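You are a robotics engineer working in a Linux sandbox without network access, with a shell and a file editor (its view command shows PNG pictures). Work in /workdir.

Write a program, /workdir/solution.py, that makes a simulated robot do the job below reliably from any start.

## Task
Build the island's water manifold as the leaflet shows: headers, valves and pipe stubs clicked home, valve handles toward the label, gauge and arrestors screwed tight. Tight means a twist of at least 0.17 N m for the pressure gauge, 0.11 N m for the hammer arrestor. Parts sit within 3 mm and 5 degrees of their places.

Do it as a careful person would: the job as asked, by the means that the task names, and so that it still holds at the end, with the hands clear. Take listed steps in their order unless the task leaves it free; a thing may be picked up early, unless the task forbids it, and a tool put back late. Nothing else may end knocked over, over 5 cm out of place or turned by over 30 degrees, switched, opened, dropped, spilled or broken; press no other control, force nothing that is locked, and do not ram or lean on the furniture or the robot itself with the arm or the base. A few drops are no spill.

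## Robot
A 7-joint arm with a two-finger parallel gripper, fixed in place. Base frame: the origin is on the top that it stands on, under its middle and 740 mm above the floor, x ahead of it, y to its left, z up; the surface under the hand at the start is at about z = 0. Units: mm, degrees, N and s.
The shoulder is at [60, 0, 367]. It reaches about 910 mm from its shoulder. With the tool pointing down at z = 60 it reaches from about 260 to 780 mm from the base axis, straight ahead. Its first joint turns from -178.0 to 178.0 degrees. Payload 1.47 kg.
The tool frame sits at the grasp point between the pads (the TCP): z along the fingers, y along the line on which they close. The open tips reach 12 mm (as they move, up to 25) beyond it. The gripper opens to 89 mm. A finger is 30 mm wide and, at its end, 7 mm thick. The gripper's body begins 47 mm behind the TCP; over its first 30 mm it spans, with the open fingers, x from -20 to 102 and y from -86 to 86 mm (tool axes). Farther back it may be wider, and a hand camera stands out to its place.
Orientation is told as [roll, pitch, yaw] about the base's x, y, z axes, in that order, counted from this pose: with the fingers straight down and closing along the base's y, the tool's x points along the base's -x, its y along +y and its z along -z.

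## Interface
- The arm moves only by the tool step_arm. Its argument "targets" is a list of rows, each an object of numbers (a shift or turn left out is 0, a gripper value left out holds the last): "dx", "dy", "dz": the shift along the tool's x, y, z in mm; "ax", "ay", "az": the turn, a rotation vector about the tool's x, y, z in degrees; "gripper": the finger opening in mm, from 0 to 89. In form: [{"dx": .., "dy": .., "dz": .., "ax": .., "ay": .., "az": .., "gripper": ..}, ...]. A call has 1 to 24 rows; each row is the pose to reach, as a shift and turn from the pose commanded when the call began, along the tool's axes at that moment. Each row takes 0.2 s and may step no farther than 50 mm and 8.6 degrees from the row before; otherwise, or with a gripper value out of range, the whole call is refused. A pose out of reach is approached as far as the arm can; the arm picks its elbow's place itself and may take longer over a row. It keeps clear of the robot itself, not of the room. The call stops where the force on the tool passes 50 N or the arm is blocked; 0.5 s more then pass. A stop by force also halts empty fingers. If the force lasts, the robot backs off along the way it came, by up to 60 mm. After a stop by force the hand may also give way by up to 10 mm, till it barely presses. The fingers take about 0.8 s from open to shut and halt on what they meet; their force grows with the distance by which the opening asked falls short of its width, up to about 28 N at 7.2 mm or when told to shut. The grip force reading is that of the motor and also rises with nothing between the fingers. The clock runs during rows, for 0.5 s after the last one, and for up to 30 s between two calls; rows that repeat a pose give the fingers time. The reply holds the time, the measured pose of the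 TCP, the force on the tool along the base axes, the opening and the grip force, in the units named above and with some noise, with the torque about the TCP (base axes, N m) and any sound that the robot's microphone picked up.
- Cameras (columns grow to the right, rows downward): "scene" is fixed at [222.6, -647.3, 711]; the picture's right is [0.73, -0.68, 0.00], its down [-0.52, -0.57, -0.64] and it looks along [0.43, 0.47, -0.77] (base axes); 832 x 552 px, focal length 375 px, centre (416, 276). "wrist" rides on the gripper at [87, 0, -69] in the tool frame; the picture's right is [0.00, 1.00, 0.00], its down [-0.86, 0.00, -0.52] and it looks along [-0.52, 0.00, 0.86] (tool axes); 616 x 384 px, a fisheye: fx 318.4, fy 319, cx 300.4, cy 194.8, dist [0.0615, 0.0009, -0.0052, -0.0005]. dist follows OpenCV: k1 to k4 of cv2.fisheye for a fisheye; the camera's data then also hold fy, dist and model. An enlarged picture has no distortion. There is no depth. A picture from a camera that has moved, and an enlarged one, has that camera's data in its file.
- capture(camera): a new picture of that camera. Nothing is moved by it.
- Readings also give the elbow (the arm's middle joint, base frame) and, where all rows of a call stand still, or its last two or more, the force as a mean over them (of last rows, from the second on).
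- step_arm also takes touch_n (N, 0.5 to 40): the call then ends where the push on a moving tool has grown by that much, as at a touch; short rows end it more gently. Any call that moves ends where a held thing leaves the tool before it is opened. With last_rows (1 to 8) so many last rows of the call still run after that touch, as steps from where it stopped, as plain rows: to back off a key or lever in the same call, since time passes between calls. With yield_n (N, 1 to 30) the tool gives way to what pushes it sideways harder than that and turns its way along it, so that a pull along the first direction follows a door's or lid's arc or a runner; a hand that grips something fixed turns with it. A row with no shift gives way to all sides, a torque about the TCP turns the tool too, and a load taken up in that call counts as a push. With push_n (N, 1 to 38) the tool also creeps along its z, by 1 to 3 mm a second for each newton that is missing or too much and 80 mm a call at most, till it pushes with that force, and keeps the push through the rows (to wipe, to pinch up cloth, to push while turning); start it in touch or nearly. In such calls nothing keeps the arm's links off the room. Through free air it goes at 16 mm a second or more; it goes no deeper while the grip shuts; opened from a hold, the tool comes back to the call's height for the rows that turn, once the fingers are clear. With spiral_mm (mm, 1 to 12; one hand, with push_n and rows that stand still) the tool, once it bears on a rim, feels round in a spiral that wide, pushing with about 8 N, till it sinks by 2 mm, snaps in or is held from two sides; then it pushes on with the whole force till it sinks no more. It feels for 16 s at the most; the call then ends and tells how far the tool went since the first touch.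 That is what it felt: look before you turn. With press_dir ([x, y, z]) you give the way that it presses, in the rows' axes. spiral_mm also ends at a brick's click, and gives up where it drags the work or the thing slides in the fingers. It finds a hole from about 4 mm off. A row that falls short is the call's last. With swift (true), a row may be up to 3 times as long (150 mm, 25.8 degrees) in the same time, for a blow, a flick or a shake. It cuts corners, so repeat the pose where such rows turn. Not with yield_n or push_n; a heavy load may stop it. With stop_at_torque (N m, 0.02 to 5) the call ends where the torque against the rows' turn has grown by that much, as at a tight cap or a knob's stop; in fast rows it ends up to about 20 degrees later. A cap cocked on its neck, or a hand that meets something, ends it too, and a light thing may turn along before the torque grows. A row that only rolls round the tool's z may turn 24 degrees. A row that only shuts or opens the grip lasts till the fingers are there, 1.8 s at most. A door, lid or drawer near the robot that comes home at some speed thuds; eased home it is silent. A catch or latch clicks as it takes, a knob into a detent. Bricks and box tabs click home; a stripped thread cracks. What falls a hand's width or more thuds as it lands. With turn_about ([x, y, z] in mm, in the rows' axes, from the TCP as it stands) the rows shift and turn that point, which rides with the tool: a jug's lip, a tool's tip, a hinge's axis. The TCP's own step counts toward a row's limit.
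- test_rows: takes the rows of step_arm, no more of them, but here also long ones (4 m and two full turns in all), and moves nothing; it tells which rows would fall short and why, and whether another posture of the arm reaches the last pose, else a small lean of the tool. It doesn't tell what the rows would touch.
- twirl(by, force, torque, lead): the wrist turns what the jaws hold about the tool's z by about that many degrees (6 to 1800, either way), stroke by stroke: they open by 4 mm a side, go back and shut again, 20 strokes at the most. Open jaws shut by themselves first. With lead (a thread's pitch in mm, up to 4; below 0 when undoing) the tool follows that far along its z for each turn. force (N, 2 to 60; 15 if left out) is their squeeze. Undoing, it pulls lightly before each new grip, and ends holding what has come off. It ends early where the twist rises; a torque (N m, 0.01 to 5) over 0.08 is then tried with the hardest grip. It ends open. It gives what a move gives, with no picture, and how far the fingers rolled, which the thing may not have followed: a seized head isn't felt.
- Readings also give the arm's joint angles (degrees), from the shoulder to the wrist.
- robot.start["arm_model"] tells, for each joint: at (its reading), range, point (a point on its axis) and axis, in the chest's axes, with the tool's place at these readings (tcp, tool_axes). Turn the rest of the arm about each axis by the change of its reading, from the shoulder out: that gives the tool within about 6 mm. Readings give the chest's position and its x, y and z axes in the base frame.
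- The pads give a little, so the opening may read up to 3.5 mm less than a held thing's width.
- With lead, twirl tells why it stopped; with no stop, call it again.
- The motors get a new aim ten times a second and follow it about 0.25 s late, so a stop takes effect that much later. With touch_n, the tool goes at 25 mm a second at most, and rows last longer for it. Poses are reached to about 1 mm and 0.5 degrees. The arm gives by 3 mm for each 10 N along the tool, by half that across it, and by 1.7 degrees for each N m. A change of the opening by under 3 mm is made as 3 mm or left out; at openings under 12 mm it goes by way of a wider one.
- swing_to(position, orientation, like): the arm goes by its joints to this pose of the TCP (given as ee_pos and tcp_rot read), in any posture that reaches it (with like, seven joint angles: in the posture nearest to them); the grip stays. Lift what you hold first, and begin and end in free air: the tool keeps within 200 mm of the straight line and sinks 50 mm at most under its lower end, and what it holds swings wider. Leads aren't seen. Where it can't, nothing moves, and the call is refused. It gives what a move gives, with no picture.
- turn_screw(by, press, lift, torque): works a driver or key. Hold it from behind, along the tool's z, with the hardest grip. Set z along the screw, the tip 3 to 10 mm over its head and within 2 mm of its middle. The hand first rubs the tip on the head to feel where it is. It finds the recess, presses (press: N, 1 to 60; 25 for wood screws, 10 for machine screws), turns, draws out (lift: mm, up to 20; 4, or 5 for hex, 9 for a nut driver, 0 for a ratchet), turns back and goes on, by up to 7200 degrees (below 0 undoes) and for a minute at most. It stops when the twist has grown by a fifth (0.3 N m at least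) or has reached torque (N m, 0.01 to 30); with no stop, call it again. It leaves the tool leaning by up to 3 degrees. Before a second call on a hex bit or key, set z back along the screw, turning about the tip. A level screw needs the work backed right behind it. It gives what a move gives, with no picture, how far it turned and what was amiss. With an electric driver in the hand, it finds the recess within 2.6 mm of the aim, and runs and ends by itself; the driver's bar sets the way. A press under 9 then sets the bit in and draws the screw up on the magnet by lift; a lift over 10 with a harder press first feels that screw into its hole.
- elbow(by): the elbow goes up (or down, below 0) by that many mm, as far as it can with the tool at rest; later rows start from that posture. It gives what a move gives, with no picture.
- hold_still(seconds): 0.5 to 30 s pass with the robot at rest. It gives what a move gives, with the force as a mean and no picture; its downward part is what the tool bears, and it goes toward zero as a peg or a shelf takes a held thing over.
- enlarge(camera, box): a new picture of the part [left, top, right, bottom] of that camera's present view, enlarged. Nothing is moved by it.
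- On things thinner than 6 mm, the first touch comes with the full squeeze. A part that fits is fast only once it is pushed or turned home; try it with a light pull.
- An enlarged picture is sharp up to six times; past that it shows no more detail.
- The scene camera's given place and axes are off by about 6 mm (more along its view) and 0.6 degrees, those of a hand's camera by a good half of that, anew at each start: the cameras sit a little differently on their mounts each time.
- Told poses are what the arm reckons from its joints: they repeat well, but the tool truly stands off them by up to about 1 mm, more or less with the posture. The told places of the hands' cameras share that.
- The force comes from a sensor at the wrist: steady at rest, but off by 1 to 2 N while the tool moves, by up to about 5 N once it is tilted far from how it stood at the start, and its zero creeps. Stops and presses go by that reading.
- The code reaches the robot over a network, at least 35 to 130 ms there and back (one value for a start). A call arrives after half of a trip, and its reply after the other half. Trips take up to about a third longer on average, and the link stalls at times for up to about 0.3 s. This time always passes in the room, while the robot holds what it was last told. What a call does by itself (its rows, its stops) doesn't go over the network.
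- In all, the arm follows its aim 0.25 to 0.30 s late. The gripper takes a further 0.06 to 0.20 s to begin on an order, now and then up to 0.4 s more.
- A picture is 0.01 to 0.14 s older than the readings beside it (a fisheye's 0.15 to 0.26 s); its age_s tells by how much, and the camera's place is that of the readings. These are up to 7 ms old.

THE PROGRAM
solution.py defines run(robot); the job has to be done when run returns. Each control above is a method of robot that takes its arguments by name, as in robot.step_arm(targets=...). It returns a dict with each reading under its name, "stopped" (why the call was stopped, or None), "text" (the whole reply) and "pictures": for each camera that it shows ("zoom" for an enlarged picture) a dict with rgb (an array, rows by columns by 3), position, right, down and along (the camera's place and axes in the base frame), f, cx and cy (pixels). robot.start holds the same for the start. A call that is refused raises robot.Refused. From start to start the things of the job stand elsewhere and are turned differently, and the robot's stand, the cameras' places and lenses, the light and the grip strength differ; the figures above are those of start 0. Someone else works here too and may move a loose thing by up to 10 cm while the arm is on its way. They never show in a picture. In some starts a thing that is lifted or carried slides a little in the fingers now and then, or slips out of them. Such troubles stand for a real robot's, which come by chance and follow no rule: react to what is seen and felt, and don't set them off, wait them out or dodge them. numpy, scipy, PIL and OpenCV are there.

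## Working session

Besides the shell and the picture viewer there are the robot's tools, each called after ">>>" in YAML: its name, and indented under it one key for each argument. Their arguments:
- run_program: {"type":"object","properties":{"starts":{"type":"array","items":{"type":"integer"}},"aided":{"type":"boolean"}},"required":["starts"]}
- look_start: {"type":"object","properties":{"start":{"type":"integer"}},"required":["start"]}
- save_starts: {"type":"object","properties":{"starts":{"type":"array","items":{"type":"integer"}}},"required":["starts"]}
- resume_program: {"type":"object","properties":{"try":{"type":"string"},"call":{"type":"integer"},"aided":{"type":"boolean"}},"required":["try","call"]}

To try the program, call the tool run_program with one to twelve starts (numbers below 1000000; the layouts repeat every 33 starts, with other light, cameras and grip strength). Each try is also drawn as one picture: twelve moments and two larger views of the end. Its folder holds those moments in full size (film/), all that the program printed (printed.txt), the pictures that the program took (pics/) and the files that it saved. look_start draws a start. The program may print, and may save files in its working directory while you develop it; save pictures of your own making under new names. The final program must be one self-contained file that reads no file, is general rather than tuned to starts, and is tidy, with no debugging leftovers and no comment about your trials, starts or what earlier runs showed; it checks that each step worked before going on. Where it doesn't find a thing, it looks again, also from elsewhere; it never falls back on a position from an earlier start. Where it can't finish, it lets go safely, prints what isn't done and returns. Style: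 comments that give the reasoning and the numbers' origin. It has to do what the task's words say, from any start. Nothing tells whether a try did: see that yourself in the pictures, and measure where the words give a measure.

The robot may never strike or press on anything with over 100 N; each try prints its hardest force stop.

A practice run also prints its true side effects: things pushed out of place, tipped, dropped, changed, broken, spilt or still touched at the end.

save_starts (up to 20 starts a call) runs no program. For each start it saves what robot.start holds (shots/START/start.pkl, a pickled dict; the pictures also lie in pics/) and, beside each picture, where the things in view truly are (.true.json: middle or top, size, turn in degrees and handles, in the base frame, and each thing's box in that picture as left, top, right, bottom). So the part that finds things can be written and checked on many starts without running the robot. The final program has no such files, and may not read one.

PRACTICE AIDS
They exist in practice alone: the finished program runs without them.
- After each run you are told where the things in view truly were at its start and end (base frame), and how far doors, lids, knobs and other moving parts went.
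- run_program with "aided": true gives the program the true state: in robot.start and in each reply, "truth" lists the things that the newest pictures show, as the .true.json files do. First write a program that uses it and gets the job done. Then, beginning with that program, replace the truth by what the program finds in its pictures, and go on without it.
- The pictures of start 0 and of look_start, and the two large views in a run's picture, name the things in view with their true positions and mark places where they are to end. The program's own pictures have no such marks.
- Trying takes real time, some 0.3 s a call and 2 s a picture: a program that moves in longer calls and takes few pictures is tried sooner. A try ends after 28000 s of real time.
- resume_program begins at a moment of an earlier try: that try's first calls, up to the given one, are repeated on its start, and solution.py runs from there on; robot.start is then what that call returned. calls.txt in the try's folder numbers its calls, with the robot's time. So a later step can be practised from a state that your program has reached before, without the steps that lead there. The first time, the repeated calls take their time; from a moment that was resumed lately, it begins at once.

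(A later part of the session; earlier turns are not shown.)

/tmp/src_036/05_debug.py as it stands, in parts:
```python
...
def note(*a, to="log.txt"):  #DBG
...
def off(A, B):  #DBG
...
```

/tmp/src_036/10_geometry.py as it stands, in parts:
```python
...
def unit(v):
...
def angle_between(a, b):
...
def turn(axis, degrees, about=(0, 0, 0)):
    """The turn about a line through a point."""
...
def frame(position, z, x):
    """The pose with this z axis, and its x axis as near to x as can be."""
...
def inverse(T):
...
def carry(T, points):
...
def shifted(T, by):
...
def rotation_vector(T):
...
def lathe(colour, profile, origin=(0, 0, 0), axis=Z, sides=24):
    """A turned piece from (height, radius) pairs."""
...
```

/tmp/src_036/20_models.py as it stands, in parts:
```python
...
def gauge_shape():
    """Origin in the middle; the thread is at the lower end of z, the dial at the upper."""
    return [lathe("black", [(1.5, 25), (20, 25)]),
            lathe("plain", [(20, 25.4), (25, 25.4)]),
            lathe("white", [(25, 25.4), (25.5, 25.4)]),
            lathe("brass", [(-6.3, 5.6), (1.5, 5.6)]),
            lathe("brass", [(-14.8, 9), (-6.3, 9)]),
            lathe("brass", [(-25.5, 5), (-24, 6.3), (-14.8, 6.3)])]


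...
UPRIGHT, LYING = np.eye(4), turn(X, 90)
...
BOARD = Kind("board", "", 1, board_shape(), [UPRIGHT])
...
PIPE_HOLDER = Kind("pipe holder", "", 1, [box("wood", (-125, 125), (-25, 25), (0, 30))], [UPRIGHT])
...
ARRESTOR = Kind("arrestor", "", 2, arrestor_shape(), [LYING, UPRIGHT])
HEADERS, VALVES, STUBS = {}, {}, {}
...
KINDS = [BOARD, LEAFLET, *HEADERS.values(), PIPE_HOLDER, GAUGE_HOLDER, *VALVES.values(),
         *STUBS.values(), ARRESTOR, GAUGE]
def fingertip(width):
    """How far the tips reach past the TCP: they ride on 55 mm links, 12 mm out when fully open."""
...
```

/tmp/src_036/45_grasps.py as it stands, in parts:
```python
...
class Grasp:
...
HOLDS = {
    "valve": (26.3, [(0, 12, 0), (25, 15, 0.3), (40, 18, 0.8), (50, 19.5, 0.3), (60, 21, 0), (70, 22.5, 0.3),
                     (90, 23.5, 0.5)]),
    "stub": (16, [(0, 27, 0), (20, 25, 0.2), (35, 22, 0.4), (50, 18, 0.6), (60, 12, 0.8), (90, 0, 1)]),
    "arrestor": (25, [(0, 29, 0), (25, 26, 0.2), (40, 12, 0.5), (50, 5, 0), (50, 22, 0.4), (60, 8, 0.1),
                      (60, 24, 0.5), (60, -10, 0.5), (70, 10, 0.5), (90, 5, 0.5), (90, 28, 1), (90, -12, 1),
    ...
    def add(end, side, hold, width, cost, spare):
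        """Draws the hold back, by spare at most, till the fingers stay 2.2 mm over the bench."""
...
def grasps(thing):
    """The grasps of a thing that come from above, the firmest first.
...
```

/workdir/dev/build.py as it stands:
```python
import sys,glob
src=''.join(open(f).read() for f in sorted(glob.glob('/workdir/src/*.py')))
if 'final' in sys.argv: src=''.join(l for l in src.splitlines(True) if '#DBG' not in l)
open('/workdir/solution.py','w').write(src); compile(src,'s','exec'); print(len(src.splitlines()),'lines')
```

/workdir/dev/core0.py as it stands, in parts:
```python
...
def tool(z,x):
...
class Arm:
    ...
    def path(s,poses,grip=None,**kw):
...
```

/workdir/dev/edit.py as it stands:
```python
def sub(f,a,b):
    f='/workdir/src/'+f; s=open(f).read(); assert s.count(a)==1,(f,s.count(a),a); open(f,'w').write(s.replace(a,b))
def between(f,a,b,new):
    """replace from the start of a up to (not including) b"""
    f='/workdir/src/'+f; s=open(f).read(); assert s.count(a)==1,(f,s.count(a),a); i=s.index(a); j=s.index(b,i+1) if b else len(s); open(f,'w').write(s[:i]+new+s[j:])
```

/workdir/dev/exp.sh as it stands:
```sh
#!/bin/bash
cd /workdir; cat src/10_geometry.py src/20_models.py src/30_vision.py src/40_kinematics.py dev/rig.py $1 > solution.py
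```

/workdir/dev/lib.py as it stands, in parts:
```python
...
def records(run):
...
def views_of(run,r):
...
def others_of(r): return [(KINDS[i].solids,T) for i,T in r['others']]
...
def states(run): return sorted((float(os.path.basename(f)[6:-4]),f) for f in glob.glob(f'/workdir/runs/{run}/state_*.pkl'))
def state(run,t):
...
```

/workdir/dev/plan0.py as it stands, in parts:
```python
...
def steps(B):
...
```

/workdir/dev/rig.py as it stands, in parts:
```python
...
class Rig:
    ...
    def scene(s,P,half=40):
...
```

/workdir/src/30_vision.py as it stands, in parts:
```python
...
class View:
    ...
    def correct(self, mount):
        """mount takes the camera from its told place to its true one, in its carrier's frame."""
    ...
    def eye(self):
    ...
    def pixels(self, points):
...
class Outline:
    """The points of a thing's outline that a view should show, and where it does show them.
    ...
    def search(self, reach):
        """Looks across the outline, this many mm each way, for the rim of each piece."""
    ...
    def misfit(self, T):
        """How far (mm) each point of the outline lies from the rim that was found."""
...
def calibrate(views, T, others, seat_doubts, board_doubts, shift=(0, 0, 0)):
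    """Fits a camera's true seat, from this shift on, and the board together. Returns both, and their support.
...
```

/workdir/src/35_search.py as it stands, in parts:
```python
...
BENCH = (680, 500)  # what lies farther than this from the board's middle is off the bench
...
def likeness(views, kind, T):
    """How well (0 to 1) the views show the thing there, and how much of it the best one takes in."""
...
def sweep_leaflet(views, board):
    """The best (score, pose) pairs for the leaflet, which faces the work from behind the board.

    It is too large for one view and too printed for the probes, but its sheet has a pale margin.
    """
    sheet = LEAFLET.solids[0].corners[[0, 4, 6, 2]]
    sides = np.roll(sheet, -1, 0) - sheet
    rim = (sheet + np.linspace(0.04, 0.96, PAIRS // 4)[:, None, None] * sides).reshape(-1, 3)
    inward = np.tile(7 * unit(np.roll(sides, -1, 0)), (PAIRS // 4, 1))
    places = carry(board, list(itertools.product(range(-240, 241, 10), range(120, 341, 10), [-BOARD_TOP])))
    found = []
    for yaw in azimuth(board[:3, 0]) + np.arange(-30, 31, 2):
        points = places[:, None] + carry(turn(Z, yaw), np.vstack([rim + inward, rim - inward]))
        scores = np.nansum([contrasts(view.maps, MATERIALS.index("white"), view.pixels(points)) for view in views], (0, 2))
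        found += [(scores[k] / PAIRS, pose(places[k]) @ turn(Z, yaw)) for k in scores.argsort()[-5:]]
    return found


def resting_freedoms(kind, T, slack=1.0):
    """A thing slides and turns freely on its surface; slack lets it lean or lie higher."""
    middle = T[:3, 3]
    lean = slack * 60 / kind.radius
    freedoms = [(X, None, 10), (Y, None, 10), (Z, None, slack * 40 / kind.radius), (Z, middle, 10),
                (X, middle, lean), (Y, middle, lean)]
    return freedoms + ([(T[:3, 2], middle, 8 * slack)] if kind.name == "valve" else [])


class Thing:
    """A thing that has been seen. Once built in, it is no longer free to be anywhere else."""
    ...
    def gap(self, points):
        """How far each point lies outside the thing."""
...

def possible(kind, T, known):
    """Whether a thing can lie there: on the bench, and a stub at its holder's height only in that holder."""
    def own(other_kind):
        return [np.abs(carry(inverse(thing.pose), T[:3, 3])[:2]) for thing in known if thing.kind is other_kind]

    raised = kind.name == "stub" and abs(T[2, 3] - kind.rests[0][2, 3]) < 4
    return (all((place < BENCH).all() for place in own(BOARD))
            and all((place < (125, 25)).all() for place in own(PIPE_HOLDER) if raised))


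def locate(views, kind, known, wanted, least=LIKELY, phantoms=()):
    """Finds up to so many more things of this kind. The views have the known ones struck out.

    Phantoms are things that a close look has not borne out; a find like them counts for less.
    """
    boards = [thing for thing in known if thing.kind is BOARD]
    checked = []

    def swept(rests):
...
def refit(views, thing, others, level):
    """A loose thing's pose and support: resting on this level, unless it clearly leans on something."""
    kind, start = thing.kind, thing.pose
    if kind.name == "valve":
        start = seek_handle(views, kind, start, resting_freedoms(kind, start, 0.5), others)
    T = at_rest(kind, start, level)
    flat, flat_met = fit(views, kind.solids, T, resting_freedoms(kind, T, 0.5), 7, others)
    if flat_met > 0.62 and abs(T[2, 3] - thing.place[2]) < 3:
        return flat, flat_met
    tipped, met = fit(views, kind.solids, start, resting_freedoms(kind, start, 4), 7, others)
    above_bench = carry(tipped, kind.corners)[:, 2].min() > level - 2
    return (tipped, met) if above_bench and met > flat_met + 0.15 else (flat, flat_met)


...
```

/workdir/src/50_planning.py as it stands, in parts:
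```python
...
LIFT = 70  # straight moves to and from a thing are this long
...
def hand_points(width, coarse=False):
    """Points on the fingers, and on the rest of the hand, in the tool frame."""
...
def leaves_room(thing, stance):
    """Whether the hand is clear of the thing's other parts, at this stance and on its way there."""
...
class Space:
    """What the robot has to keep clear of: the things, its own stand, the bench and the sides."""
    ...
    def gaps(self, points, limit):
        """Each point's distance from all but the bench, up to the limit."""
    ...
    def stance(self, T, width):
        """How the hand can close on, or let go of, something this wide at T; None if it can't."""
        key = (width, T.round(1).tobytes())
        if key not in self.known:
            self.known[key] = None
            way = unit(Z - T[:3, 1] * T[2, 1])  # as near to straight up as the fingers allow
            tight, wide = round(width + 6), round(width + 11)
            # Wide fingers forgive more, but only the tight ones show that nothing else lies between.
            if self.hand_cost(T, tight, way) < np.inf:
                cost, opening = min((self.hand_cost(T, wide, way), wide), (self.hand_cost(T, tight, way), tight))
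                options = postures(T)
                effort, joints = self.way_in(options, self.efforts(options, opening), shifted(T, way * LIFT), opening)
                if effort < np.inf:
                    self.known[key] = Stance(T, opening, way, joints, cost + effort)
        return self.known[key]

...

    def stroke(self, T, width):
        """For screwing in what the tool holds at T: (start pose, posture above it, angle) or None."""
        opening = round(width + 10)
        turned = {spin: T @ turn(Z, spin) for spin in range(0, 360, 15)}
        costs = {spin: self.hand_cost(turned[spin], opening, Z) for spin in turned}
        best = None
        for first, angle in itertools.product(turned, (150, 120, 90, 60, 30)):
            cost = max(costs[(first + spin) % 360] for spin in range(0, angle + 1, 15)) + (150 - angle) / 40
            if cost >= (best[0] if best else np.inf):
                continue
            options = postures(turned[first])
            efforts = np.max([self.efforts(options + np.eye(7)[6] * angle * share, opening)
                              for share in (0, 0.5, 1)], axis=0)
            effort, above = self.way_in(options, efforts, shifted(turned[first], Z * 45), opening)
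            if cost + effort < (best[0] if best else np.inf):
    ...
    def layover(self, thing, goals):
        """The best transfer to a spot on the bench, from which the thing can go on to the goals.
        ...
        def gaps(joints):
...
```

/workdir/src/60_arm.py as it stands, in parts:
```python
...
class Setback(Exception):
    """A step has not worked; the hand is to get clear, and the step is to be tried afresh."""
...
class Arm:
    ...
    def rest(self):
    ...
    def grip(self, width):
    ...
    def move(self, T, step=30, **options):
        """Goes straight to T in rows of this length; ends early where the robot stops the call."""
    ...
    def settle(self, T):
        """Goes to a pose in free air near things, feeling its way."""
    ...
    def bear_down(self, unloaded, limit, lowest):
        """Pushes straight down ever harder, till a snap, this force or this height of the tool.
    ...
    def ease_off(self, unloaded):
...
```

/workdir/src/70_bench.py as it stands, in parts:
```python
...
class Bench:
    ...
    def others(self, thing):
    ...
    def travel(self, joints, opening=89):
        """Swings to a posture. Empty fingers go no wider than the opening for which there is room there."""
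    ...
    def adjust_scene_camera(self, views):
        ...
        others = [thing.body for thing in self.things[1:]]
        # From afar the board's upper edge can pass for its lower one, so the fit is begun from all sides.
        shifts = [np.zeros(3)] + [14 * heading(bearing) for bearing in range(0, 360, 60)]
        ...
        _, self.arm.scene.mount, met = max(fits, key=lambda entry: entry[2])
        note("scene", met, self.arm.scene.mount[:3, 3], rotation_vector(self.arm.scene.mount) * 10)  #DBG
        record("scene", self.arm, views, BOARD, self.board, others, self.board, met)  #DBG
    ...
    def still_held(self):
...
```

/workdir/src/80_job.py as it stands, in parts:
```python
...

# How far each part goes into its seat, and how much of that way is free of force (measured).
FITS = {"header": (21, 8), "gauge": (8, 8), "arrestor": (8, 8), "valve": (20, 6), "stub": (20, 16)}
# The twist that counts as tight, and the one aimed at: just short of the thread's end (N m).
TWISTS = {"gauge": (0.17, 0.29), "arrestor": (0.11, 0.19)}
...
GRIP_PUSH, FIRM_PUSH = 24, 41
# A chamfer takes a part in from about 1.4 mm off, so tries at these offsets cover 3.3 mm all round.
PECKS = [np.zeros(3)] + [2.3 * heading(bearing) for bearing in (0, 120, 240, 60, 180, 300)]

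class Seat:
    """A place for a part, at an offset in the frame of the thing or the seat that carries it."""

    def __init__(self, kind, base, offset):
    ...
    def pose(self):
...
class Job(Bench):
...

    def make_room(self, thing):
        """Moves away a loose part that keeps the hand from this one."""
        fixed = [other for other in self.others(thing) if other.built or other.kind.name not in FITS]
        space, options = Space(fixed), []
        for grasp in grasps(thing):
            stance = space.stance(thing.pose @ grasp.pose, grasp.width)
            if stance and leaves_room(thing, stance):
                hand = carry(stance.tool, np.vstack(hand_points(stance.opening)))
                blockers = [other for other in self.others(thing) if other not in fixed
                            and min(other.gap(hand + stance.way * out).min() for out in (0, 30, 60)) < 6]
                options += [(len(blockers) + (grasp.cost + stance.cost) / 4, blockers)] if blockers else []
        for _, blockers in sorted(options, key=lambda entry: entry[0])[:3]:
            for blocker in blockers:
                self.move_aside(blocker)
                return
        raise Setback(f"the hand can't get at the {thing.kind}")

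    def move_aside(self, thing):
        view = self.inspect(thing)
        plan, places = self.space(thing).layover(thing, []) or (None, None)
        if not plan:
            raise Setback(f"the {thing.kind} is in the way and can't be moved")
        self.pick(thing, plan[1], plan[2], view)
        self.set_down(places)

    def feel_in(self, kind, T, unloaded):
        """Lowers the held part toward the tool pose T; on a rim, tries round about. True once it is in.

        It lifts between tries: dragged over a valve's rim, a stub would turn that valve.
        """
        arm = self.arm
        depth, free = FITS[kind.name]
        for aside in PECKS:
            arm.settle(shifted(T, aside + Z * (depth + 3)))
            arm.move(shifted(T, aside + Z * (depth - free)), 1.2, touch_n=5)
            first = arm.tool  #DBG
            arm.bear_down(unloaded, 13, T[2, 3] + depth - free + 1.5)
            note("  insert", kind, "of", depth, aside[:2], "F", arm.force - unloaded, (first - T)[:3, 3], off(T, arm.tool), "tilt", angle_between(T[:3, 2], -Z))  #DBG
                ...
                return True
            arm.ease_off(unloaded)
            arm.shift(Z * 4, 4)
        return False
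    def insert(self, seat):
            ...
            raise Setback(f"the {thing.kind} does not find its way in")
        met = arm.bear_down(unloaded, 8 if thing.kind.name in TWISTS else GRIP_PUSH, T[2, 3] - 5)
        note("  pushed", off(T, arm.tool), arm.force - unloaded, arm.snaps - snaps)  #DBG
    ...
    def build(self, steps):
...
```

View /tmp/a.png

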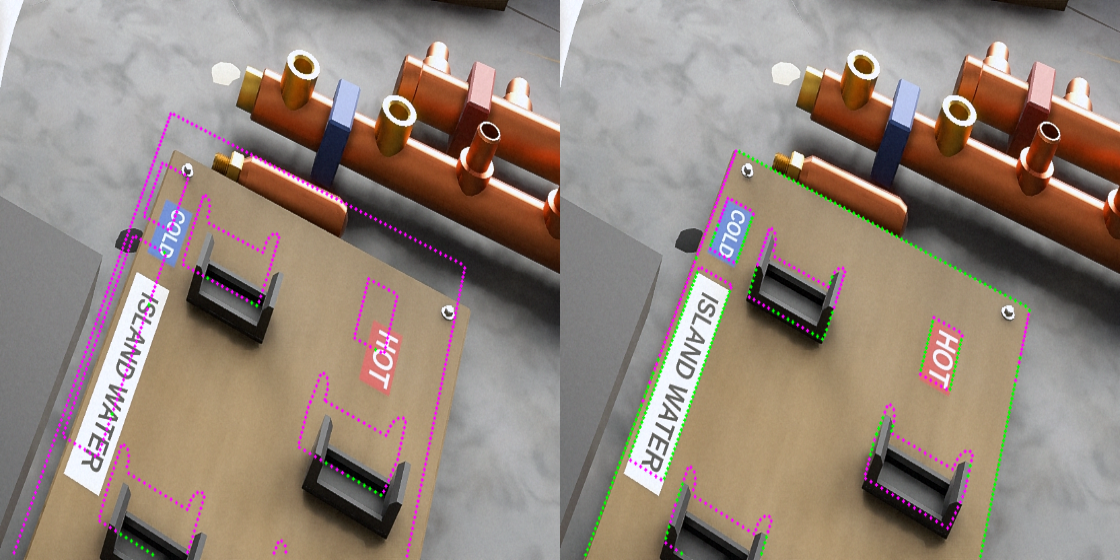

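```bash
cd /workdir && cat > /tmp/t1.py <<'EOF'
from lib import *
import time
for run in ['037_start54','037_start46','037_start55','037_start52','035_start2','035_start11']:
    r=[r for r in records(run) if r['tag']=='scene'][-1]; V=views_of(run,r); t=time.time()
    for v in V: v.correct(np.eye(4))
    S=[V[0].pose[:3,:2]@s for s in itertools.product(range(-40,41,4),repeat=2)]
    L=[likeness(V,BOARD,shifted(r['T'],-s))[0] for s in S]
    s=S[np.argmax(L)]
    out=[]
    for reach in (8,4):
        T,m,met=calibrate(V,r['T'],others_of(r),(reach,.6),[.01]*4,s); out.append((round(met,2),m[:3,3].round(0),rotation_vector(m).round(1)))
    print(run,round(max(L),2),s.round(),*out,round(time.time()-t,1))
EOF
export OMP_NUM_THREADS=1 OPENBLAS_NUM_THREADS=1; dev/py /tmp/t1.py
```

```text
037_start54 0.82 [-8. 13. 13.] (np.float64(0.82), array([-2.,  9., -4.]), array([ 0.7, -0.1,  0.6])) (np.float64(0.82), array([-2.,  9., -4.]), array([ 0.7, -0.1,  0.6])) 1.8
037_start46 0.94 [ 4. -5.  4.] (np.float64(0.92), array([0., 3., 9.]), array([-0.2, -0.3, -0. ])) (np.float64(0.92), array([0., 3., 9.]), array([-0.2, -0.3, -0. ])) 1.8
037_start55 0.94 [-3. -8. -1.] (np.float64(0.88), array([-3., -6.,  8.]), array([-0.4, -0.3, -0. ])) (np.float64(0.88), array([-3., -6.,  7.]), array([-0.4, -0.2, -0. ])) 1.7
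037_start52 0.94 [0. 0. 0.] (np.float64(0.98), array([ 1., 14., 12.]), array([ 0.3,  0.1, -0. ])) (np.float64(0.98), array([ 1., 13., 12.]), array([ 0.3,  0.1, -0. ])) 1.8
035_start2 0.84 [-4.  6. 10.] (np.float64(0.82), array([-2., -1.,  6.]), array([ 0.2, -0.1,  0.1])) (np.float64(0.82), array([-2., -1.,  6.]), array([ 0.2, -0.1,  0.1])) 1.8
035_start11 0.95 [ 5. -6. -4.] (np.float64(0.94), array([ 4., -7., 11.]), array([-0.4,  0.5, -0.3])) (np.float64(0.94), array([ 3., -7., 10.]), array([-0.4,  0.5, -0.3])) 1.7
```

```bash
cd /workdir && cat > /tmp/e1.py <<'EOF'
from edit import *
between('70_bench.py',"        # From afar the board's upper edge","        note(\"scene\"",'''        # From afar that is as much as a clip's width, and the board's edges pass for each other;
        # so its patches of colour are matched first.
        shifts = [views[0].pose[:3, :2] @ shift for shift in itertools.product(range(-40, 41, 4), repeat=2)]
        shift = max(shifts, key=lambda shift: likeness(views, BOARD, shifted(self.board, -shift))[0])
        _, self.arm.scene.mount, met = calibrate(views, self.board, others, (8, 0.6), [0.01] * 4, shift)
''')
sub('20_models.py','lathe("brass", [(-14.8, 9), (-6.3, 9)])','lathe("brass", [(-14.8, 9.5), (-6.3, 9.5)])')
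EOF
dev/py /tmp/e1.py
cat > /tmp/t1.py <<'EOF'
from lib import *
for run in sorted(os.path.basename(p) for p in glob.glob('/workdir/runs/037_*')):
    for r in records(run):
        k=KINDS[r['kind']]
        if r['tag']=='confirm' and k.name=='stub' and r['met']>.5:
            d=(r['fitted']-r['T'])[:3,3]
            if np.linalg.norm(d)>3: print(run,r['t'],k,r['T'][:3,3].round(),d.round(1),round(r['met'],2),len(r['views']),[round(angle_between(v[0]-r['T'][:3,3],Z)) for v in r['views']],round(r['fitted'][2,2],2))
EOF
export OMP_NUM_THREADS=1 OPENBLAS_NUM_THREADS=1; dev/py /tmp/t1.py
```

```text
037_start46 88.2 blue stub [ 155. -516.   47.] [2.9 4.9 0.8] 0.78 2 [1, 54] 1.0
037_start46 88.2 red stub [ 205. -519.   47.] [2.3 5.1 1.2] 0.89 2 [7, 53] 1.0
037_start46 876.1 blue stub [ 158. -511.   48.] [-4.  -3.  -0.1] 0.96 1 [42] 1.0
037_start46 925.1 blue stub [ 154. -514.   48.] [ 2.9  3.4 -0. ] 1.0 1 [30] 1.0
037_start46 1037.5 red stub [ 206. -513.   48.] [-4.5 -4.2  0. ] 1.0 1 [47] 1.0
037_start46 1102.4 red stub [ 202. -518.   48.] [ 4.3  3.8 -0. ] 1.0 1 [48] 1.0
037_start46 1248.2 blue stub [ 255. -517.   48.] [3.4 0.4 0. ] 0.98 1 [18] 1.0
037_start46 1248.2 blue stub [ 355. -521.   48.] [ 3.  -2.3  0. ] 0.69 1 [3] 1.0
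037_start46 1248.2 red stub [ 305. -518.   48.] [ 3.2 -0.9 -0. ] 0.79 1 [10] 1.0
037_start46 1251.5 blue stub [ 258. -516.   48.] [-5.7  4.9  0. ] 1.0 1 [31] 1.0
037_start46 1433.8 blue stub [ 253. -512.   48.] [ 2.8 -4.3  0. ] 1.0 1 [0] 1.0
037_start47 1166.8 blue stub [ 319. -526.   48.] [-0.1  6.3  0. ] 1.0 1 [25] 1.0
037_start47 1166.8 red stub [ 267. -528.   48.] [ 1.9  2.9 -0. ] 0.89 1 [29] 1.0
037_start47 1464.2 blue stub [ 319. -520.   48.] [ 0.1 -5.7 -0. ] 0.94 1 [25] 1.0
037_start52 938.0 blue stub [ 415. -559.   47.] [ 1.4 -3.9  0.6] 1.0 1 [33] 1.0
037_start52 938.0 blue stub [ 315. -562.   48.] [-1.7 -3.6  0.1] 1.0 1 [35] 1.0
037_start52 938.0 red stub [ 265. -564.   47.] [-3.2 -3.7  0.5] 1.0 1 [41] 1.0
037_start52 1047.1 blue stub [ 313. -565.   48.] [ 3.   3.1 -0. ] 1.0 1 [46] 1.0
037_start52 1047.1 red stub [ 262. -568.   48.] [ 4.3  3.2 -0. ] 1.0 1 [40] 1.0
037_start52 1241.9 blue stub [ 417. -562.   48.] [-1.5  3.8  0. ] 0.95 1 [40] 1.0
037_start53 77.8 blue stub [ 510. -615.   45.] [-1.1  2.1  2.2] 0.95 3 [3, 41, 38] 1.0
037_start53 1198.9 blue stub [ 509. -612.   47.] [-0.  -3.   0.8] 1.0 1 [33] 1.0
037_start53 1198.9 blue stub [ 309. -627.   48.] [-3.8 -1.5  0. ] 1.0 1 [48] 1.0
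037_start53 1375.0 blue stub [ 306. -629.   48.] [0.1 7.2 0. ] 1.0 1 [34] 1.0
037_start53 1534.2 blue stub [ 509. -615.   48.] [-1.1  2.9  0. ] 1.0 1 [0] 1.0
037_start53 1534.2 blue stub [ 306. -621.   48.] [ 3.9 -5.1 -0. ] 0.95 1 [42] 1.0
037_start54 904.2 red stub [ 352. -147.   48.] [ 2.  -6.2 -0. ] 1.0 1 [31] 1.0
037_start54 1401.2 red stub [ 354. -153.   48.] [-3.1  3.7 -0. ] 0.76 1 [12] 1.0
037_start54 1639.7 red stub [ 354. -150.   48.] [6.9 2.3 0. ] 1.0 1 [34] 1.0
037_start54 1868.8 red stub [ 353. -149.   40.] [-8.   0.4  0.1] 1.0 1 [36] 1.0
037_start54 2125.2 red stub [135. 530.   8.] [-0.2 -4.2  0. ] 0.98 1 [0] -0.0
037_start54 2291.5 red stub [265. 224.  26.] [-3.6  3.4 -0.1] 0.59 1 [30] 0.0
037_start55 980.9 red stub [ 238. -664.   48.] [ 2.8 -2.4  0. ] 1.0 1 [48] 1.0
037_start55 1362.8 red stub [ 241. -667.   48.] [-2.1  3.3 -0. ] 1.0 1 [0] 1.0
```

```bash
cd /workdir && cat > /tmp/t1.py <<'EOF'
from lib import *
ims=[]
for run,t,p in [('037_start53',1375.0,(306,-629)),('037_start54',1639.7,(354,-150)),('037_start47',1166.8,(319,-526)),('037_start46',1251.5,(258,-516))]:
    r=[r for r in records(run) if r['tag']=='confirm' and abs(r['t']-t)<.2 and np.linalg.norm(r['T'][:2,3]-p)<3][0]; k=KINDS[r['kind']]
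    v=views_of(run,r)[0]; c=v.pixels(r['T'][:3,3]); h=int(45*v.focal[0]/np.linalg.norm(v.eye-r['T'][:3,3]))
    print(run,v.name,np.linalg.norm(v.eye-r['T'][:3,3]).round(),c.round())
    col=[]
    for T in (r['T'],r['fitted']):
        s=300/(2*h); M=np.array([[s,0,-(c[0]-h)*s],[0,s,-(c[1]-h)*s]]); im=cv2.warpAffine(np.uint8(np.clip(v.rgb,0,255)),M,(300,300),flags=cv2.INTER_CUBIC)
        o=Outline(v,k.solids,T,others_of(r)).search(1.5); good=(o.strength>.5)&(abs(o.misfit(T))<np.maximum(.8,1.3/o.scale))
        for q,g in zip(o.expected@M[:,:2].T+M[:,2],good): cv2.circle(im,(int(q[0]),int(q[1])),1,(0,255,0) if g else (255,0,255),-1)
        col.append(im)
    ims.append(np.vstack(col))
Image.fromarray(np.hstack(ims)).save('/tmp/a.png')
EOF
export OMP_NUM_THREADS=1 OPENBLAS_NUM_THREADS=1; dev/py /tmp/t1.py
```

```text
037_start53 941_wrist 218.0 [388. 360.]
037_start54 1074_wrist 269.0 [186. 352.]
037_start47 784_wrist 249.0 [304. 312.]
037_start46 873_wrist 258.0 [268. 328.]
```

View /tmp/a.png

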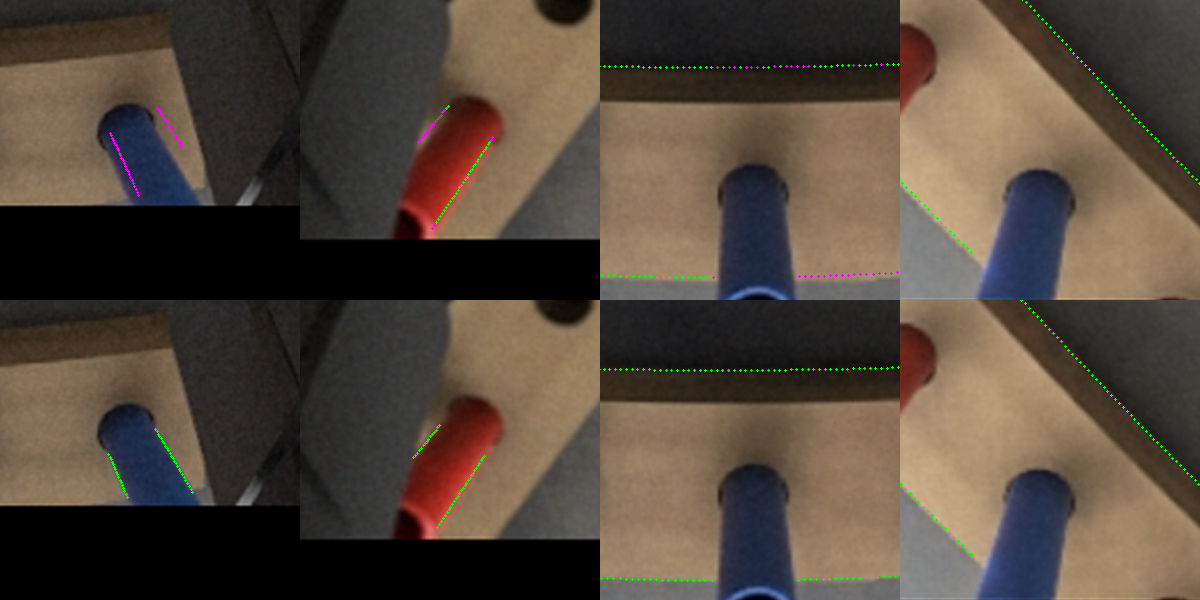

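```bash
cd /workdir && cat > /tmp/e1.py <<'EOF'
from edit import *
sub('35_search.py','''    """A thing slides and turns freely on its surface; slack lets it lean or lie higher."""''',
'''    """A thing slides and turns on its surface; slack lets it go farther, lean or lie higher."""''')
sub('35_search.py','''    freedoms = [(X, None, 10), (Y, None, 10), (Z, None, slack * 40 / kind.radius), (Z, middle, 10),
                (X, middle, lean), (Y, middle, lean)]''','''    freedoms = [(X, None, 5 * slack), (Y, None, 5 * slack), (Z, None, slack * 40 / kind.radius),
                (Z, middle, 10), (X, middle, lean), (Y, middle, lean)]''')
between('35_search.py','def possible(kind, T, known):','def locate(','''def possible(kind, T, known):
    """Whether a thing can lie there: on the bench; a stub at its holder's height just where that stands."""
    def within(other_kind, half_sizes):
        return [(np.abs(carry(inverse(thing.pose), T[:3, 3])[:2]) < half_sizes).all()
                for thing in known if thing.kind is other_kind]

    raised = abs(T[2, 3] - kind.rests[0][2, 3]) < 4
    return all(within(BOARD, BENCH)) and (kind.name != "stub" or (not raised) not in within(PIPE_HOLDER, (125, 25)))


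''')
between('80_job.py','# How far each part goes','# The twist that','''# How far each part goes into its seat, how much of that way is free of force, and the height over
# its seat below which it is surely off the rim (measured; a held part's height is known to 3 mm).
FITS = {"header": (21, 8, 16.8), "gauge": (8, 8, 4.7), "arrestor": (8, 8, 4.7), "valve": (20, 6, 13),
        "stub": (20, 16, 9)}
''')
between('80_job.py','# A chamfer takes','\n\nclass Seat','''# A chamfer takes a part in from about 1.4 mm off, so tries 2.4 mm apart leave no gaps. They go
# mainly across the pads: on the line along which the fingers close, a held part's place is known.
PECKS = [(0, 0), (2.4, 0), (-2.4, 0), (4.8, 0), (-4.8, 0), (1.2, 2.1), (-1.2, -2.1), (-1.2, 2.1), (1.2, -2.1),
         (7.2, 0), (-7.2, 0)]
''')
between('80_job.py','        depth, free = FITS[kind.name]','            arm.ease_off(unloaded)\n            arm.shift(Z * 4, 4)','''        depth, free, entered = FITS[kind.name]
        across = unit(np.cross(T[:3, 1], Z))
        for aside in np.array(PECKS) @ (across, np.cross(Z, across)):
            arm.settle(shifted(T, aside + Z * (depth + 3)))
            arm.move(shifted(T, aside + Z * (depth - free)), 1.2, touch_n=5)
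            first = arm.tool  #DBG
            arm.bear_down(unloaded, 13, T[2, 3] + min(depth - free + 1.5, entered - 0.3))
            note("  insert", kind, "of", depth, aside[:2], "F", arm.force - unloaded, (first - T)[:3, 3], off(T, arm.tool), "tilt", angle_between(T[:3, 2], -Z))  #DBG
            self.still_held()
            height = arm.tool[2, 3] - T[2, 3]
            if height < entered:
                return True
            if kind.name in TWISTS:
                entered = max(entered, height - 3.5)  # a thread's way in is short; the rim as felt is the better guide
''')
sub('80_job.py','''        met = arm.bear_down(unloaded, 8 if thing.kind.name in TWISTS else GRIP_PUSH, T[2, 3] - 5)''',
'''        met = arm.bear_down(unloaded, 8 if thing.kind.name in TWISTS else GRIP_PUSH, T[2, 3] - 8)''')
EOF
dev/py /tmp/e1.py
cat > /tmp/t1.py <<'EOF'
from lib import *
out={}
for run in ['037_start53','037_start54','037_start46']:
    for r in records(run):
        k=KINDS[r['kind']]
        if r['tag']=='confirm' and r['met']>.5 and len(r['views'])==1:
            d=(r['fitted']-r['T'])[:3,3]
            if np.linalg.norm(d)>2.5:
                T,met=refit(views_of(run,r),Thing(k,r['T']),others_of(r),0)
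                print(run[-2:],r['t'],k,d.round(1),round(r['met'],2),'->',(T-r['T'])[:3,3].round(1),round(met,2))
EOF
export OMP_NUM_THREADS=1 OPENBLAS_NUM_THREADS=1; dev/py /tmp/t1.py | cut -c1-110 | awk 'NR%2' | head -50
```

```text
53 170.1 gauge holder [-3.5  0.6  0. ] 0.89 -> [-3.4  0.6  0. ] 0.89
53 428.2 arrestor [ 3.1 -0.2  0. ] 0.82 -> [ 2.9 -0.3  0. ] 0.84
53 602.9 arrestor [-3.1 -0.1 -0.1] 0.64 -> [-2.8 -0.2 -0.1] 0.64
53 1198.9 blue stub [-0.  -3.   0.8] 1.0 -> [-0.7 -1.   0.8] 1.0
53 1375.0 blue stub [0.1 7.2 0. ] 1.0 -> [ 2.6  2.2 -0. ] 1.0
53 1534.2 blue stub [ 3.9 -5.1 -0. ] 0.95 -> [ 3.3 -5.1 -0.2] 0.96
54 255.5 red header [11.6  5.7 -0. ] 0.86 -> [11.6  5.7 -0.4] 0.86
54 367.3 gauge [-0.  -1.3 -3.7] 0.98 -> [-0.  -1.3 -3.7] 0.93
54 904.2 red stub [ 2.  -6.2 -0. ] 1.0 -> [ 0.8 -0.5 -0. ] 0.93
54 1521.8 red stub [ 2.8  0.1 -0. ] 0.71 -> [ 2.2  0.2 -0. ] 0.68
54 1639.7 red stub [-2.9 -0.4  0. ] 0.74 -> [-2.6 -0.3 -0. ] 0.83
54 1849.9 leaflet [ 2.2 -1.7  0. ] 0.78 -> [ 2.2 -1.6  0. ] 0.78
54 1868.8 red stub [-8.   0.4  0.1] 1.0 -> [-0.8  0.2 -0. ] 0.79
54 2125.2 red stub [-0.2 -4.2  0. ] 0.98 -> [-0.1 -4.2  0. ] 0.98
54 2277.5 arrestor [ 0.3 -6.4 -0. ] 0.64 -> [ 0.2 -5.7 -0.2] 0.64
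46 209.0 arrestor [-2.5  1.1 -0.3] 0.8 -> [-2.3  0.8 -0.3] 0.8
46 289.9 gauge [ 0.1 -2.7 -0.3] 0.54 -> [ 0.1 -2.4 -0.3] 0.62
46 925.1 blue stub [ 2.9  3.4 -0. ] 1.0 -> [ 2.7  2.9 -0.1] 1.0
46 1102.4 red stub [ 4.3  3.8 -0. ] 1.0 -> [ 3.9  3.9 -0.1] 1.0
46 1248.2 blue stub [ 3.  -2.3  0. ] 0.69 -> [ 1.6 -1.9 -0. ] 0.62
46 1251.5 blue stub [-5.7  4.9  0. ] 1.0 -> [-2.2 -0.2  0. ] 0.99
46 1251.5 red stub [-2.3  1.1  0. ] 0.87 -> [-2.2  0.7  0. ] 0.84
```

```bash
cd /workdir && cat > /tmp/e1.py <<'EOF'
from edit import *
sub('35_search.py','''    return all(within(BOARD, BENCH)) and (kind.name != "stub" or (not raised) not in within(PIPE_HOLDER, (125, 25)))
''','''    fits_holder = kind.name != "stub" or all(inside == raised for inside in within(PIPE_HOLDER, (125, 25)))
    return fits_holder and all(within(BOARD, BENCH))
''')
between('45_grasps.py','    if kind.name == "valve":\n        # One that lies','    return found\n\n\n@functools.cache\ndef header_grasps','''    if kind.two_ended:
        # One that lies along a wall, or far out, can still be taken by its two ends.
        length = np.ptp(kind.corners[:, 2])
        for side, aside, flip in itertools.product(range(-48, 49, 8), (0, -7, 7, -12, 12), (1, -1)):
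            hold = frame((fingertip(length) - 8, aside, 0), -X, flip * Y)
            add(UPRIGHT, side, hold, length, length / 60 + abs(aside) / 15 + abs(side) / 60, width / 2 + 1)
''')
sub('50_planning.py','tight, wide = round(width + 6), round(width + 11)','tight, wide = round(width + 6), min(round(width + 11), 89)')
sub('50_planning.py','''    def stroke(self, T, width):''','''    def rolling(self, thing):
        """For rolling a part away from a wall along which it lies: (stance, stroke, the part's shift) or None.

        The shut fingertips bear on it with their 30 mm wide ends, along which it rolls as far as
        along the bench. They lean, so that the edge that trails stays clear over the wall.
        """
        if not thing.kind.round or abs(thing.pose[2, 2]) > 0.2:
            return None
        across, radius = unit(np.cross(thing.pose[:3, 2], Z)), HOLDS[thing.kind.name][0] / 2
        free = [way for way in (across, -across) if all(self.gaps(thing.points + way * far, 2).min() == 2 for far in (9, 18))]
        best = (np.inf, None)
        for away, tilt, trailing, flip in itertools.product(free * (len(free) == 1), (6, 20), (25, 16, 10, 6), (1, -1)):
            lean = turn(np.cross(Z, away), tilt)[:3, :3]
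            ahead, up, length = lean @ away, lean @ Z, min(trailing - 3, 20)
            T = frame(thing.place + up * (radius + fingertip(0)) + ahead * (15 - trailing), -up, flip * ahead)
            stances = [self.stance(shifted(T, (away + ahead) * rolled), -6) for rolled in (0, length)]
            if all(stances):
                cost = max(stance.cost for stance in stances) + tilt / 20 - length / 4
                best = min(best, (cost, (stances[0], (away + ahead) * length, away * length)), key=lambda entry: entry[0])
        return best[1]

    def stroke(self, T, width):''')
between('80_job.py','    def make_room(self, thing):','    def move_aside','''    def make_room(self, thing):
        """Moves away a loose part that keeps the hand from this one, or rolls this one into the open."""
        fixed = [other for other in self.others(thing) if other.built or other.kind.name not in FITS]
        space, options = Space(fixed), []
        for grasp in grasps(thing):
            stance = space.stance(thing.pose @ grasp.pose, grasp.width)
            if stance and leaves_room(thing, stance):
                hand = carry(stance.tool, np.vstack(hand_points(stance.opening)))
                blockers = [other for other in self.others(thing) if other not in fixed
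                            and min(other.gap(hand + stance.way * out).min() for out in (0, 30, 60)) < 6]
                options += [(len(blockers) + (grasp.cost + stance.cost) / 4 + blocker.mishaps, blocker) for blocker in blockers]
        rolling = self.space(thing).rolling(thing)
        if rolling and (thing.mishaps or not options):
            self.roll_out(thing, *rolling)
        elif options:
            self.move_aside(min(options, key=lambda entry: entry[0])[1])
        else:
            raise Setback(f"the hand can't get at the {thing.kind}")

    def roll_out(self, thing, stance, stroke, shift):
        """Rolls a part under the fingertips. The next look tells how far it has come."""
        arm = self.arm
        self.travel(stance.joints, 0)
        arm.grip(0)
        arm.settle(shifted(stance.tool, Z * 10))
        arm.rest()
        unloaded = arm.force
        arm.move(shifted(stance.tool, -Z * 3), 1.2, touch_n=3)
        arm.bear_down(unloaded, 7, stance.tool[2, 3] - 5)
        note("  roll", thing.kind, thing.place, stroke, off(stance.tool, arm.tool), arm.force - unloaded)  #DBG
        arm.shift(stroke, 2, touch_n=10)
        note("  rolled", off(stance.tool, arm.tool), arm.force - unloaded)  #DBG
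        arm.shift(Z * 5, 0.7)  # slowly, so that it is not set rolling
        arm.shift(Z * LIFT, 15, touch_n=12)
        thing.pose = shifted(thing.pose, shift)

''')
sub('80_job.py','''        if not plan:
            raise Setback(f"the {thing.kind} is in the way and can't be moved")''','''        if not plan:
            thing.mishaps += 1
            raise Setback(f"the {thing.kind} is in the way and can't be moved")''')
EOF
dev/py /tmp/e1.py
cat > /tmp/t1.py <<'EOF'
from lib import *
import time
for run,t in (('037_start52',700),('037_start54',690)):
    print([a for a,f in states(run) if 500<a<900])
    th=state(run,t)
    for a in th:
        if a.kind is ARRESTOR and not a.built:
            sp=Space([o for o in th if o is not a]); t0=time.time(); r=sp.rolling(a)
            print(a.place,a.pose[:3,2],r and (r[0].tool[:3,3],r[0].tool[:3,2],r[0].cost,r[1],r[2]),time.time()-t0)
            if r:
                b=Thing(ARRESTOR,shifted(a.pose,r[2])); print(' then',sum(bool(sp.stance(b.pose@g.pose,g.width)) for g in grasps(b)))
            for s in (STUBS['red'],):
                away=unit(r[2]) if r else X*0
                b=Thing(s,shifted(a.pose,-away*4.5-Z*4.5)); print(' stub',sum(bool(sp.stance(b.pose@g.pose,g.width)) for g in grasps(b)), (sp.layover(b,[]) or [[None]])[0][0])
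EOF
export OMP_NUM_THREADS=1 OPENBLAS_NUM_THREADS=1; dev/py /tmp/t1.py; grep -n -e "plan arrestor" -e SETBACK runs/037_start52/log.txt | head -5 | cut -c1-120;  grep -n -e "plan arrestor" -e SETBACK runs/037_start54/log.txt | head -8 | cut -c1-120
```

```text
[525.2, 701.2, 719.8, 731.0, 743.2, 754.7, 765.8, 776.9, 788.1, 799.5]
[368.7 319.6  12.5] [-1.  -0.1  0. ] (array([368.5, 322.8,  50.4]), array([ 0. , -0.3, -0.9]), np.float64(0.12607285450739616), array([-2.9, 38.7, -6.8]), array([-1.5, 19.9,  0. ])) 0.36721229553222656
 then 87
 stub 4 3.518041902394767
[404.3 179.2  12.5] [-0.9  0.5 -0. ] None 0.00118255615234375
 stub 98 1.4857565370120696
[518.2, 692.1, 705.5, 715.1, 725.1, 734.7, 744.4, 754.0, 763.9, 773.9, 892.6]
[224.9 431.6  12.5] [ 1.  0. -0.] (array([225.2, 425.5,  50.1]), array([ 0. , -0.1, -1. ]), np.float64(0.10791933788688736), array([-1.5, 39.9, -2.1]), array([-0.8, 20. , -0. ])) 0.5559265613555908
 then 76
 stub 2 5.434991692095892
[208.6 748.1  12.4] [ 0.9 -0.5  0. ] None 0.31569886207580566
 stub 0 None
110:plan arrestor [403.2 179.8  12.4] 1.60 t 537.90
133:plan arrestor [368.7 321.1  12.4] None t 711.10
135:SETBACK arrestor the hand can't get at the arrestor t 711.10
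136:plan arrestor [368.6 321.2  12.4] None t 722.30
138:SETBACK arrestor the hand can't get at the arrestor t 722.30
115:plan arrestor [209.1 749.3  12.4] 2.36 t 527.70
139:plan arrestor [224.  433.3  12.5] None t 698.10
141:SETBACK arrestor the hand can't get at the arrestor t 698.10
142:plan arrestor [223.7 432.9  12.5] None t 707.90
144:SETBACK arrestor the hand can't get at the arrestor t 707.90
145:plan arrestor [223.7 432.9  12.5] None t 717.70
147:SETBACK arrestor the hand can't get at the arrestor t 717.70
148:plan arrestor [223.8 432.8  12.5] None t 727.50
```

```bash
cd /workdir && grep -h "found arrestor" runs/037_start52/log.txt runs/037_start54/log.txt | head -3; grep -n -e " 701\.[0-9]" -e " 700\.[0-9]" runs/037_start52/calls.txt | head -3; head -3 runs/037_start52/calls.txt; cat > RESUME <<'EOF'
/workdir/runs/037_start52/state_701.2.pkl
job.build(steps[:2])
EOF
python3 dev/build.py
```

```text
found arrestor 2 of 2 [370. 320.  12.] [405. 181.  11.]
found arrestor 2 of 2 [225. 435.  15.] [208. 750.  13.]
414:414 701.2 s step_arm
1 1.5 s step_arm
2 3.2 s swing_to
3 4.9 s swing_to
2643 lines
```

>>> resume_program:
  try: "037_start52"
  call: 414

```text
start 52: the program ran to its end; ended at 913 s after 130 calls; force stops 0; side effects: none; picture: runs/038_start52/film.png
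truly, at the start (base frame, mm): cold header middle [266.0, 120.0, 31.0], turned 1.0 degrees; hot header middle [239.0, 204.0, 31.0], turned 1.0 degrees; hammer arrestor middle [403.0, 179.0, 12.0], turned 56.0 degrees; hammer arrestor middle [369.0, 320.0, 12.0], turned 93.0 degrees; pressure gauge middle [166.0, 293.0, 26.0], turned -40.0 degrees; blue valve middle [151.0, -468.0, 13.0], turned 79.0 degrees; blue valve middle [277.0, -640.0, 13.0], turned -16.0 degrees; blue valve middle [-16.0, -449.0, 13.0], turned 10.0 degrees; red valve middle [285.0, -365.0, 13.0], turned -132.0 degrees; red valve middle [372.0, -456.0, 13.0], turned 83.0 degrees; blue pipe stub middle [216.0, -567.0, 48.0], turned -88.0 degrees; blue pipe stub middle [316.0, -563.0, 48.0], turned -88.0 degrees; blue pipe stub middle [416.0, -560.0, 48.0], turned -88.0 degrees; red pipe stub middle [266.0, -565.0, 48.0], turned -88.0 degrees; red pipe stub middle [366.0, -562.0, 48.0], turned -88.0 degrees; manifold leaflet middle [508.0, -161.0, 133.0], turned -95.0 degrees
truly, at the end (base frame, mm): cold header middle [215.0, -154.0, 52.0], turned -90.0 degrees; hot header middle [315.0, -190.0, 52.0], turned -90.0 degrees; hammer arrestor middle [215.0, -107.0, 109.0], turned 30.0 degrees; hammer arrestor middle [315.0, -107.0, 109.0], turned 159.0 degrees; pressure gauge middle [215.0, -37.0, 86.0], turned -70.0 degrees; blue valve middle [151.0, -468.0, 13.0], turned 79.0 degrees; blue valve middle [-16.0, -449.0, 13.0], turned 10.0 degrees; red valve middle [285.0, -365.0, 13.0], turned -132.0 degrees; red valve middle [372.0, -456.0, 13.0], turned 83.0 degrees; blue pipe stub middle [416.0, -560.0, 48.0], turned -88.0 degrees; red pipe stub middle [366.0, -562.0, 48.0], turned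 -88.0 degrees; manifold leaflet middle [508.0, -161.0, 133.0], turned -95.0 degrees; gauge holder middle [386.0, 285.0, 12.0], turned -82.0 degrees
```

```bash
cd /workdir && rm RESUME; grep -v -e stroke -e candidate runs/038_start52/log.txt | cut -c1-170 | head -30
```

```text
plan arrestor [368.9 320.9  12.4] None t 713.40
  layover None
   ! 733.70 step_arm {'touch_n': 3} {'stopped': 'stopped in row 11: the force on the tool changed by as much as was asked; the commanded po'}
  roll arrestor [368.9 320.9  12.4] [-2.1 38.7 -6.8] d=[-0.2  0.5 -0.3] r=[ 0.1 -0.4  0.1] [-0.1 -0.2  6.2]
  rolled d=[-2.4 39.4 -7. ] r=[-0.1 -0.4  0.1] [-0.5  0.3  7.2]
plan arrestor [368.2 340.3  12.4] 1.83 t 759.50
  pick arrestor [367.9 340.4  12.3] alone d=[-0.5  0.2 -0. ] r=[0.  0.  0.2] both d=[-0.3  0.1 -0.1] r=[-0.   0.   0.1]
  gripped 24.80 of 25 aim [-0.3  0.2  0.2] F [-0.5  0.1  1.1] tilt 31.53 open 31
  sight red header 0.81 d=[0.8 0.3 0. ] r=[0. 0. 0.]
  hold arrestor still 129.17 0.82 d=[-0.   0.9 -0.1] r=[-0.2  0.  -0. ]
   ! 805.50 step_arm {'touch_n': 5} {'stopped': 'stopped in row 10: the force on the tool changed by as much as was asked; the commanded po'}
  insert arrestor of 8 [0. 0.] F [-0.1 -2.5  0.5] [-0.7 -1.   0.6] d=[-0.7 -1.   0.6] r=[ 0.  -0.2 -0.2] tilt 59.92
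  pushed d=[-0.7 -1.   0.5] r=[-0.2 -0.2 -0.2] [ 0.6 -1.2  7.6] 0
  measure arrestor 1 0.94 d=[-0.2 -1.1  0.3] r=[-0.1  0.   0. ]
  turning arrestor 150 [-21. -20.  -2. 167.  -1.  33. -22.]
   ! 906.20 step_arm {'stop_at_torque': 0.11900000000000001} {'stopped': 'stopped in row 4: the torque grew by the amount asked; the commanded pose is now the measu'}
DONE arrestor t 913.20 cpu 17.80
END t 913.20 cpu 17.81 MB 135
```

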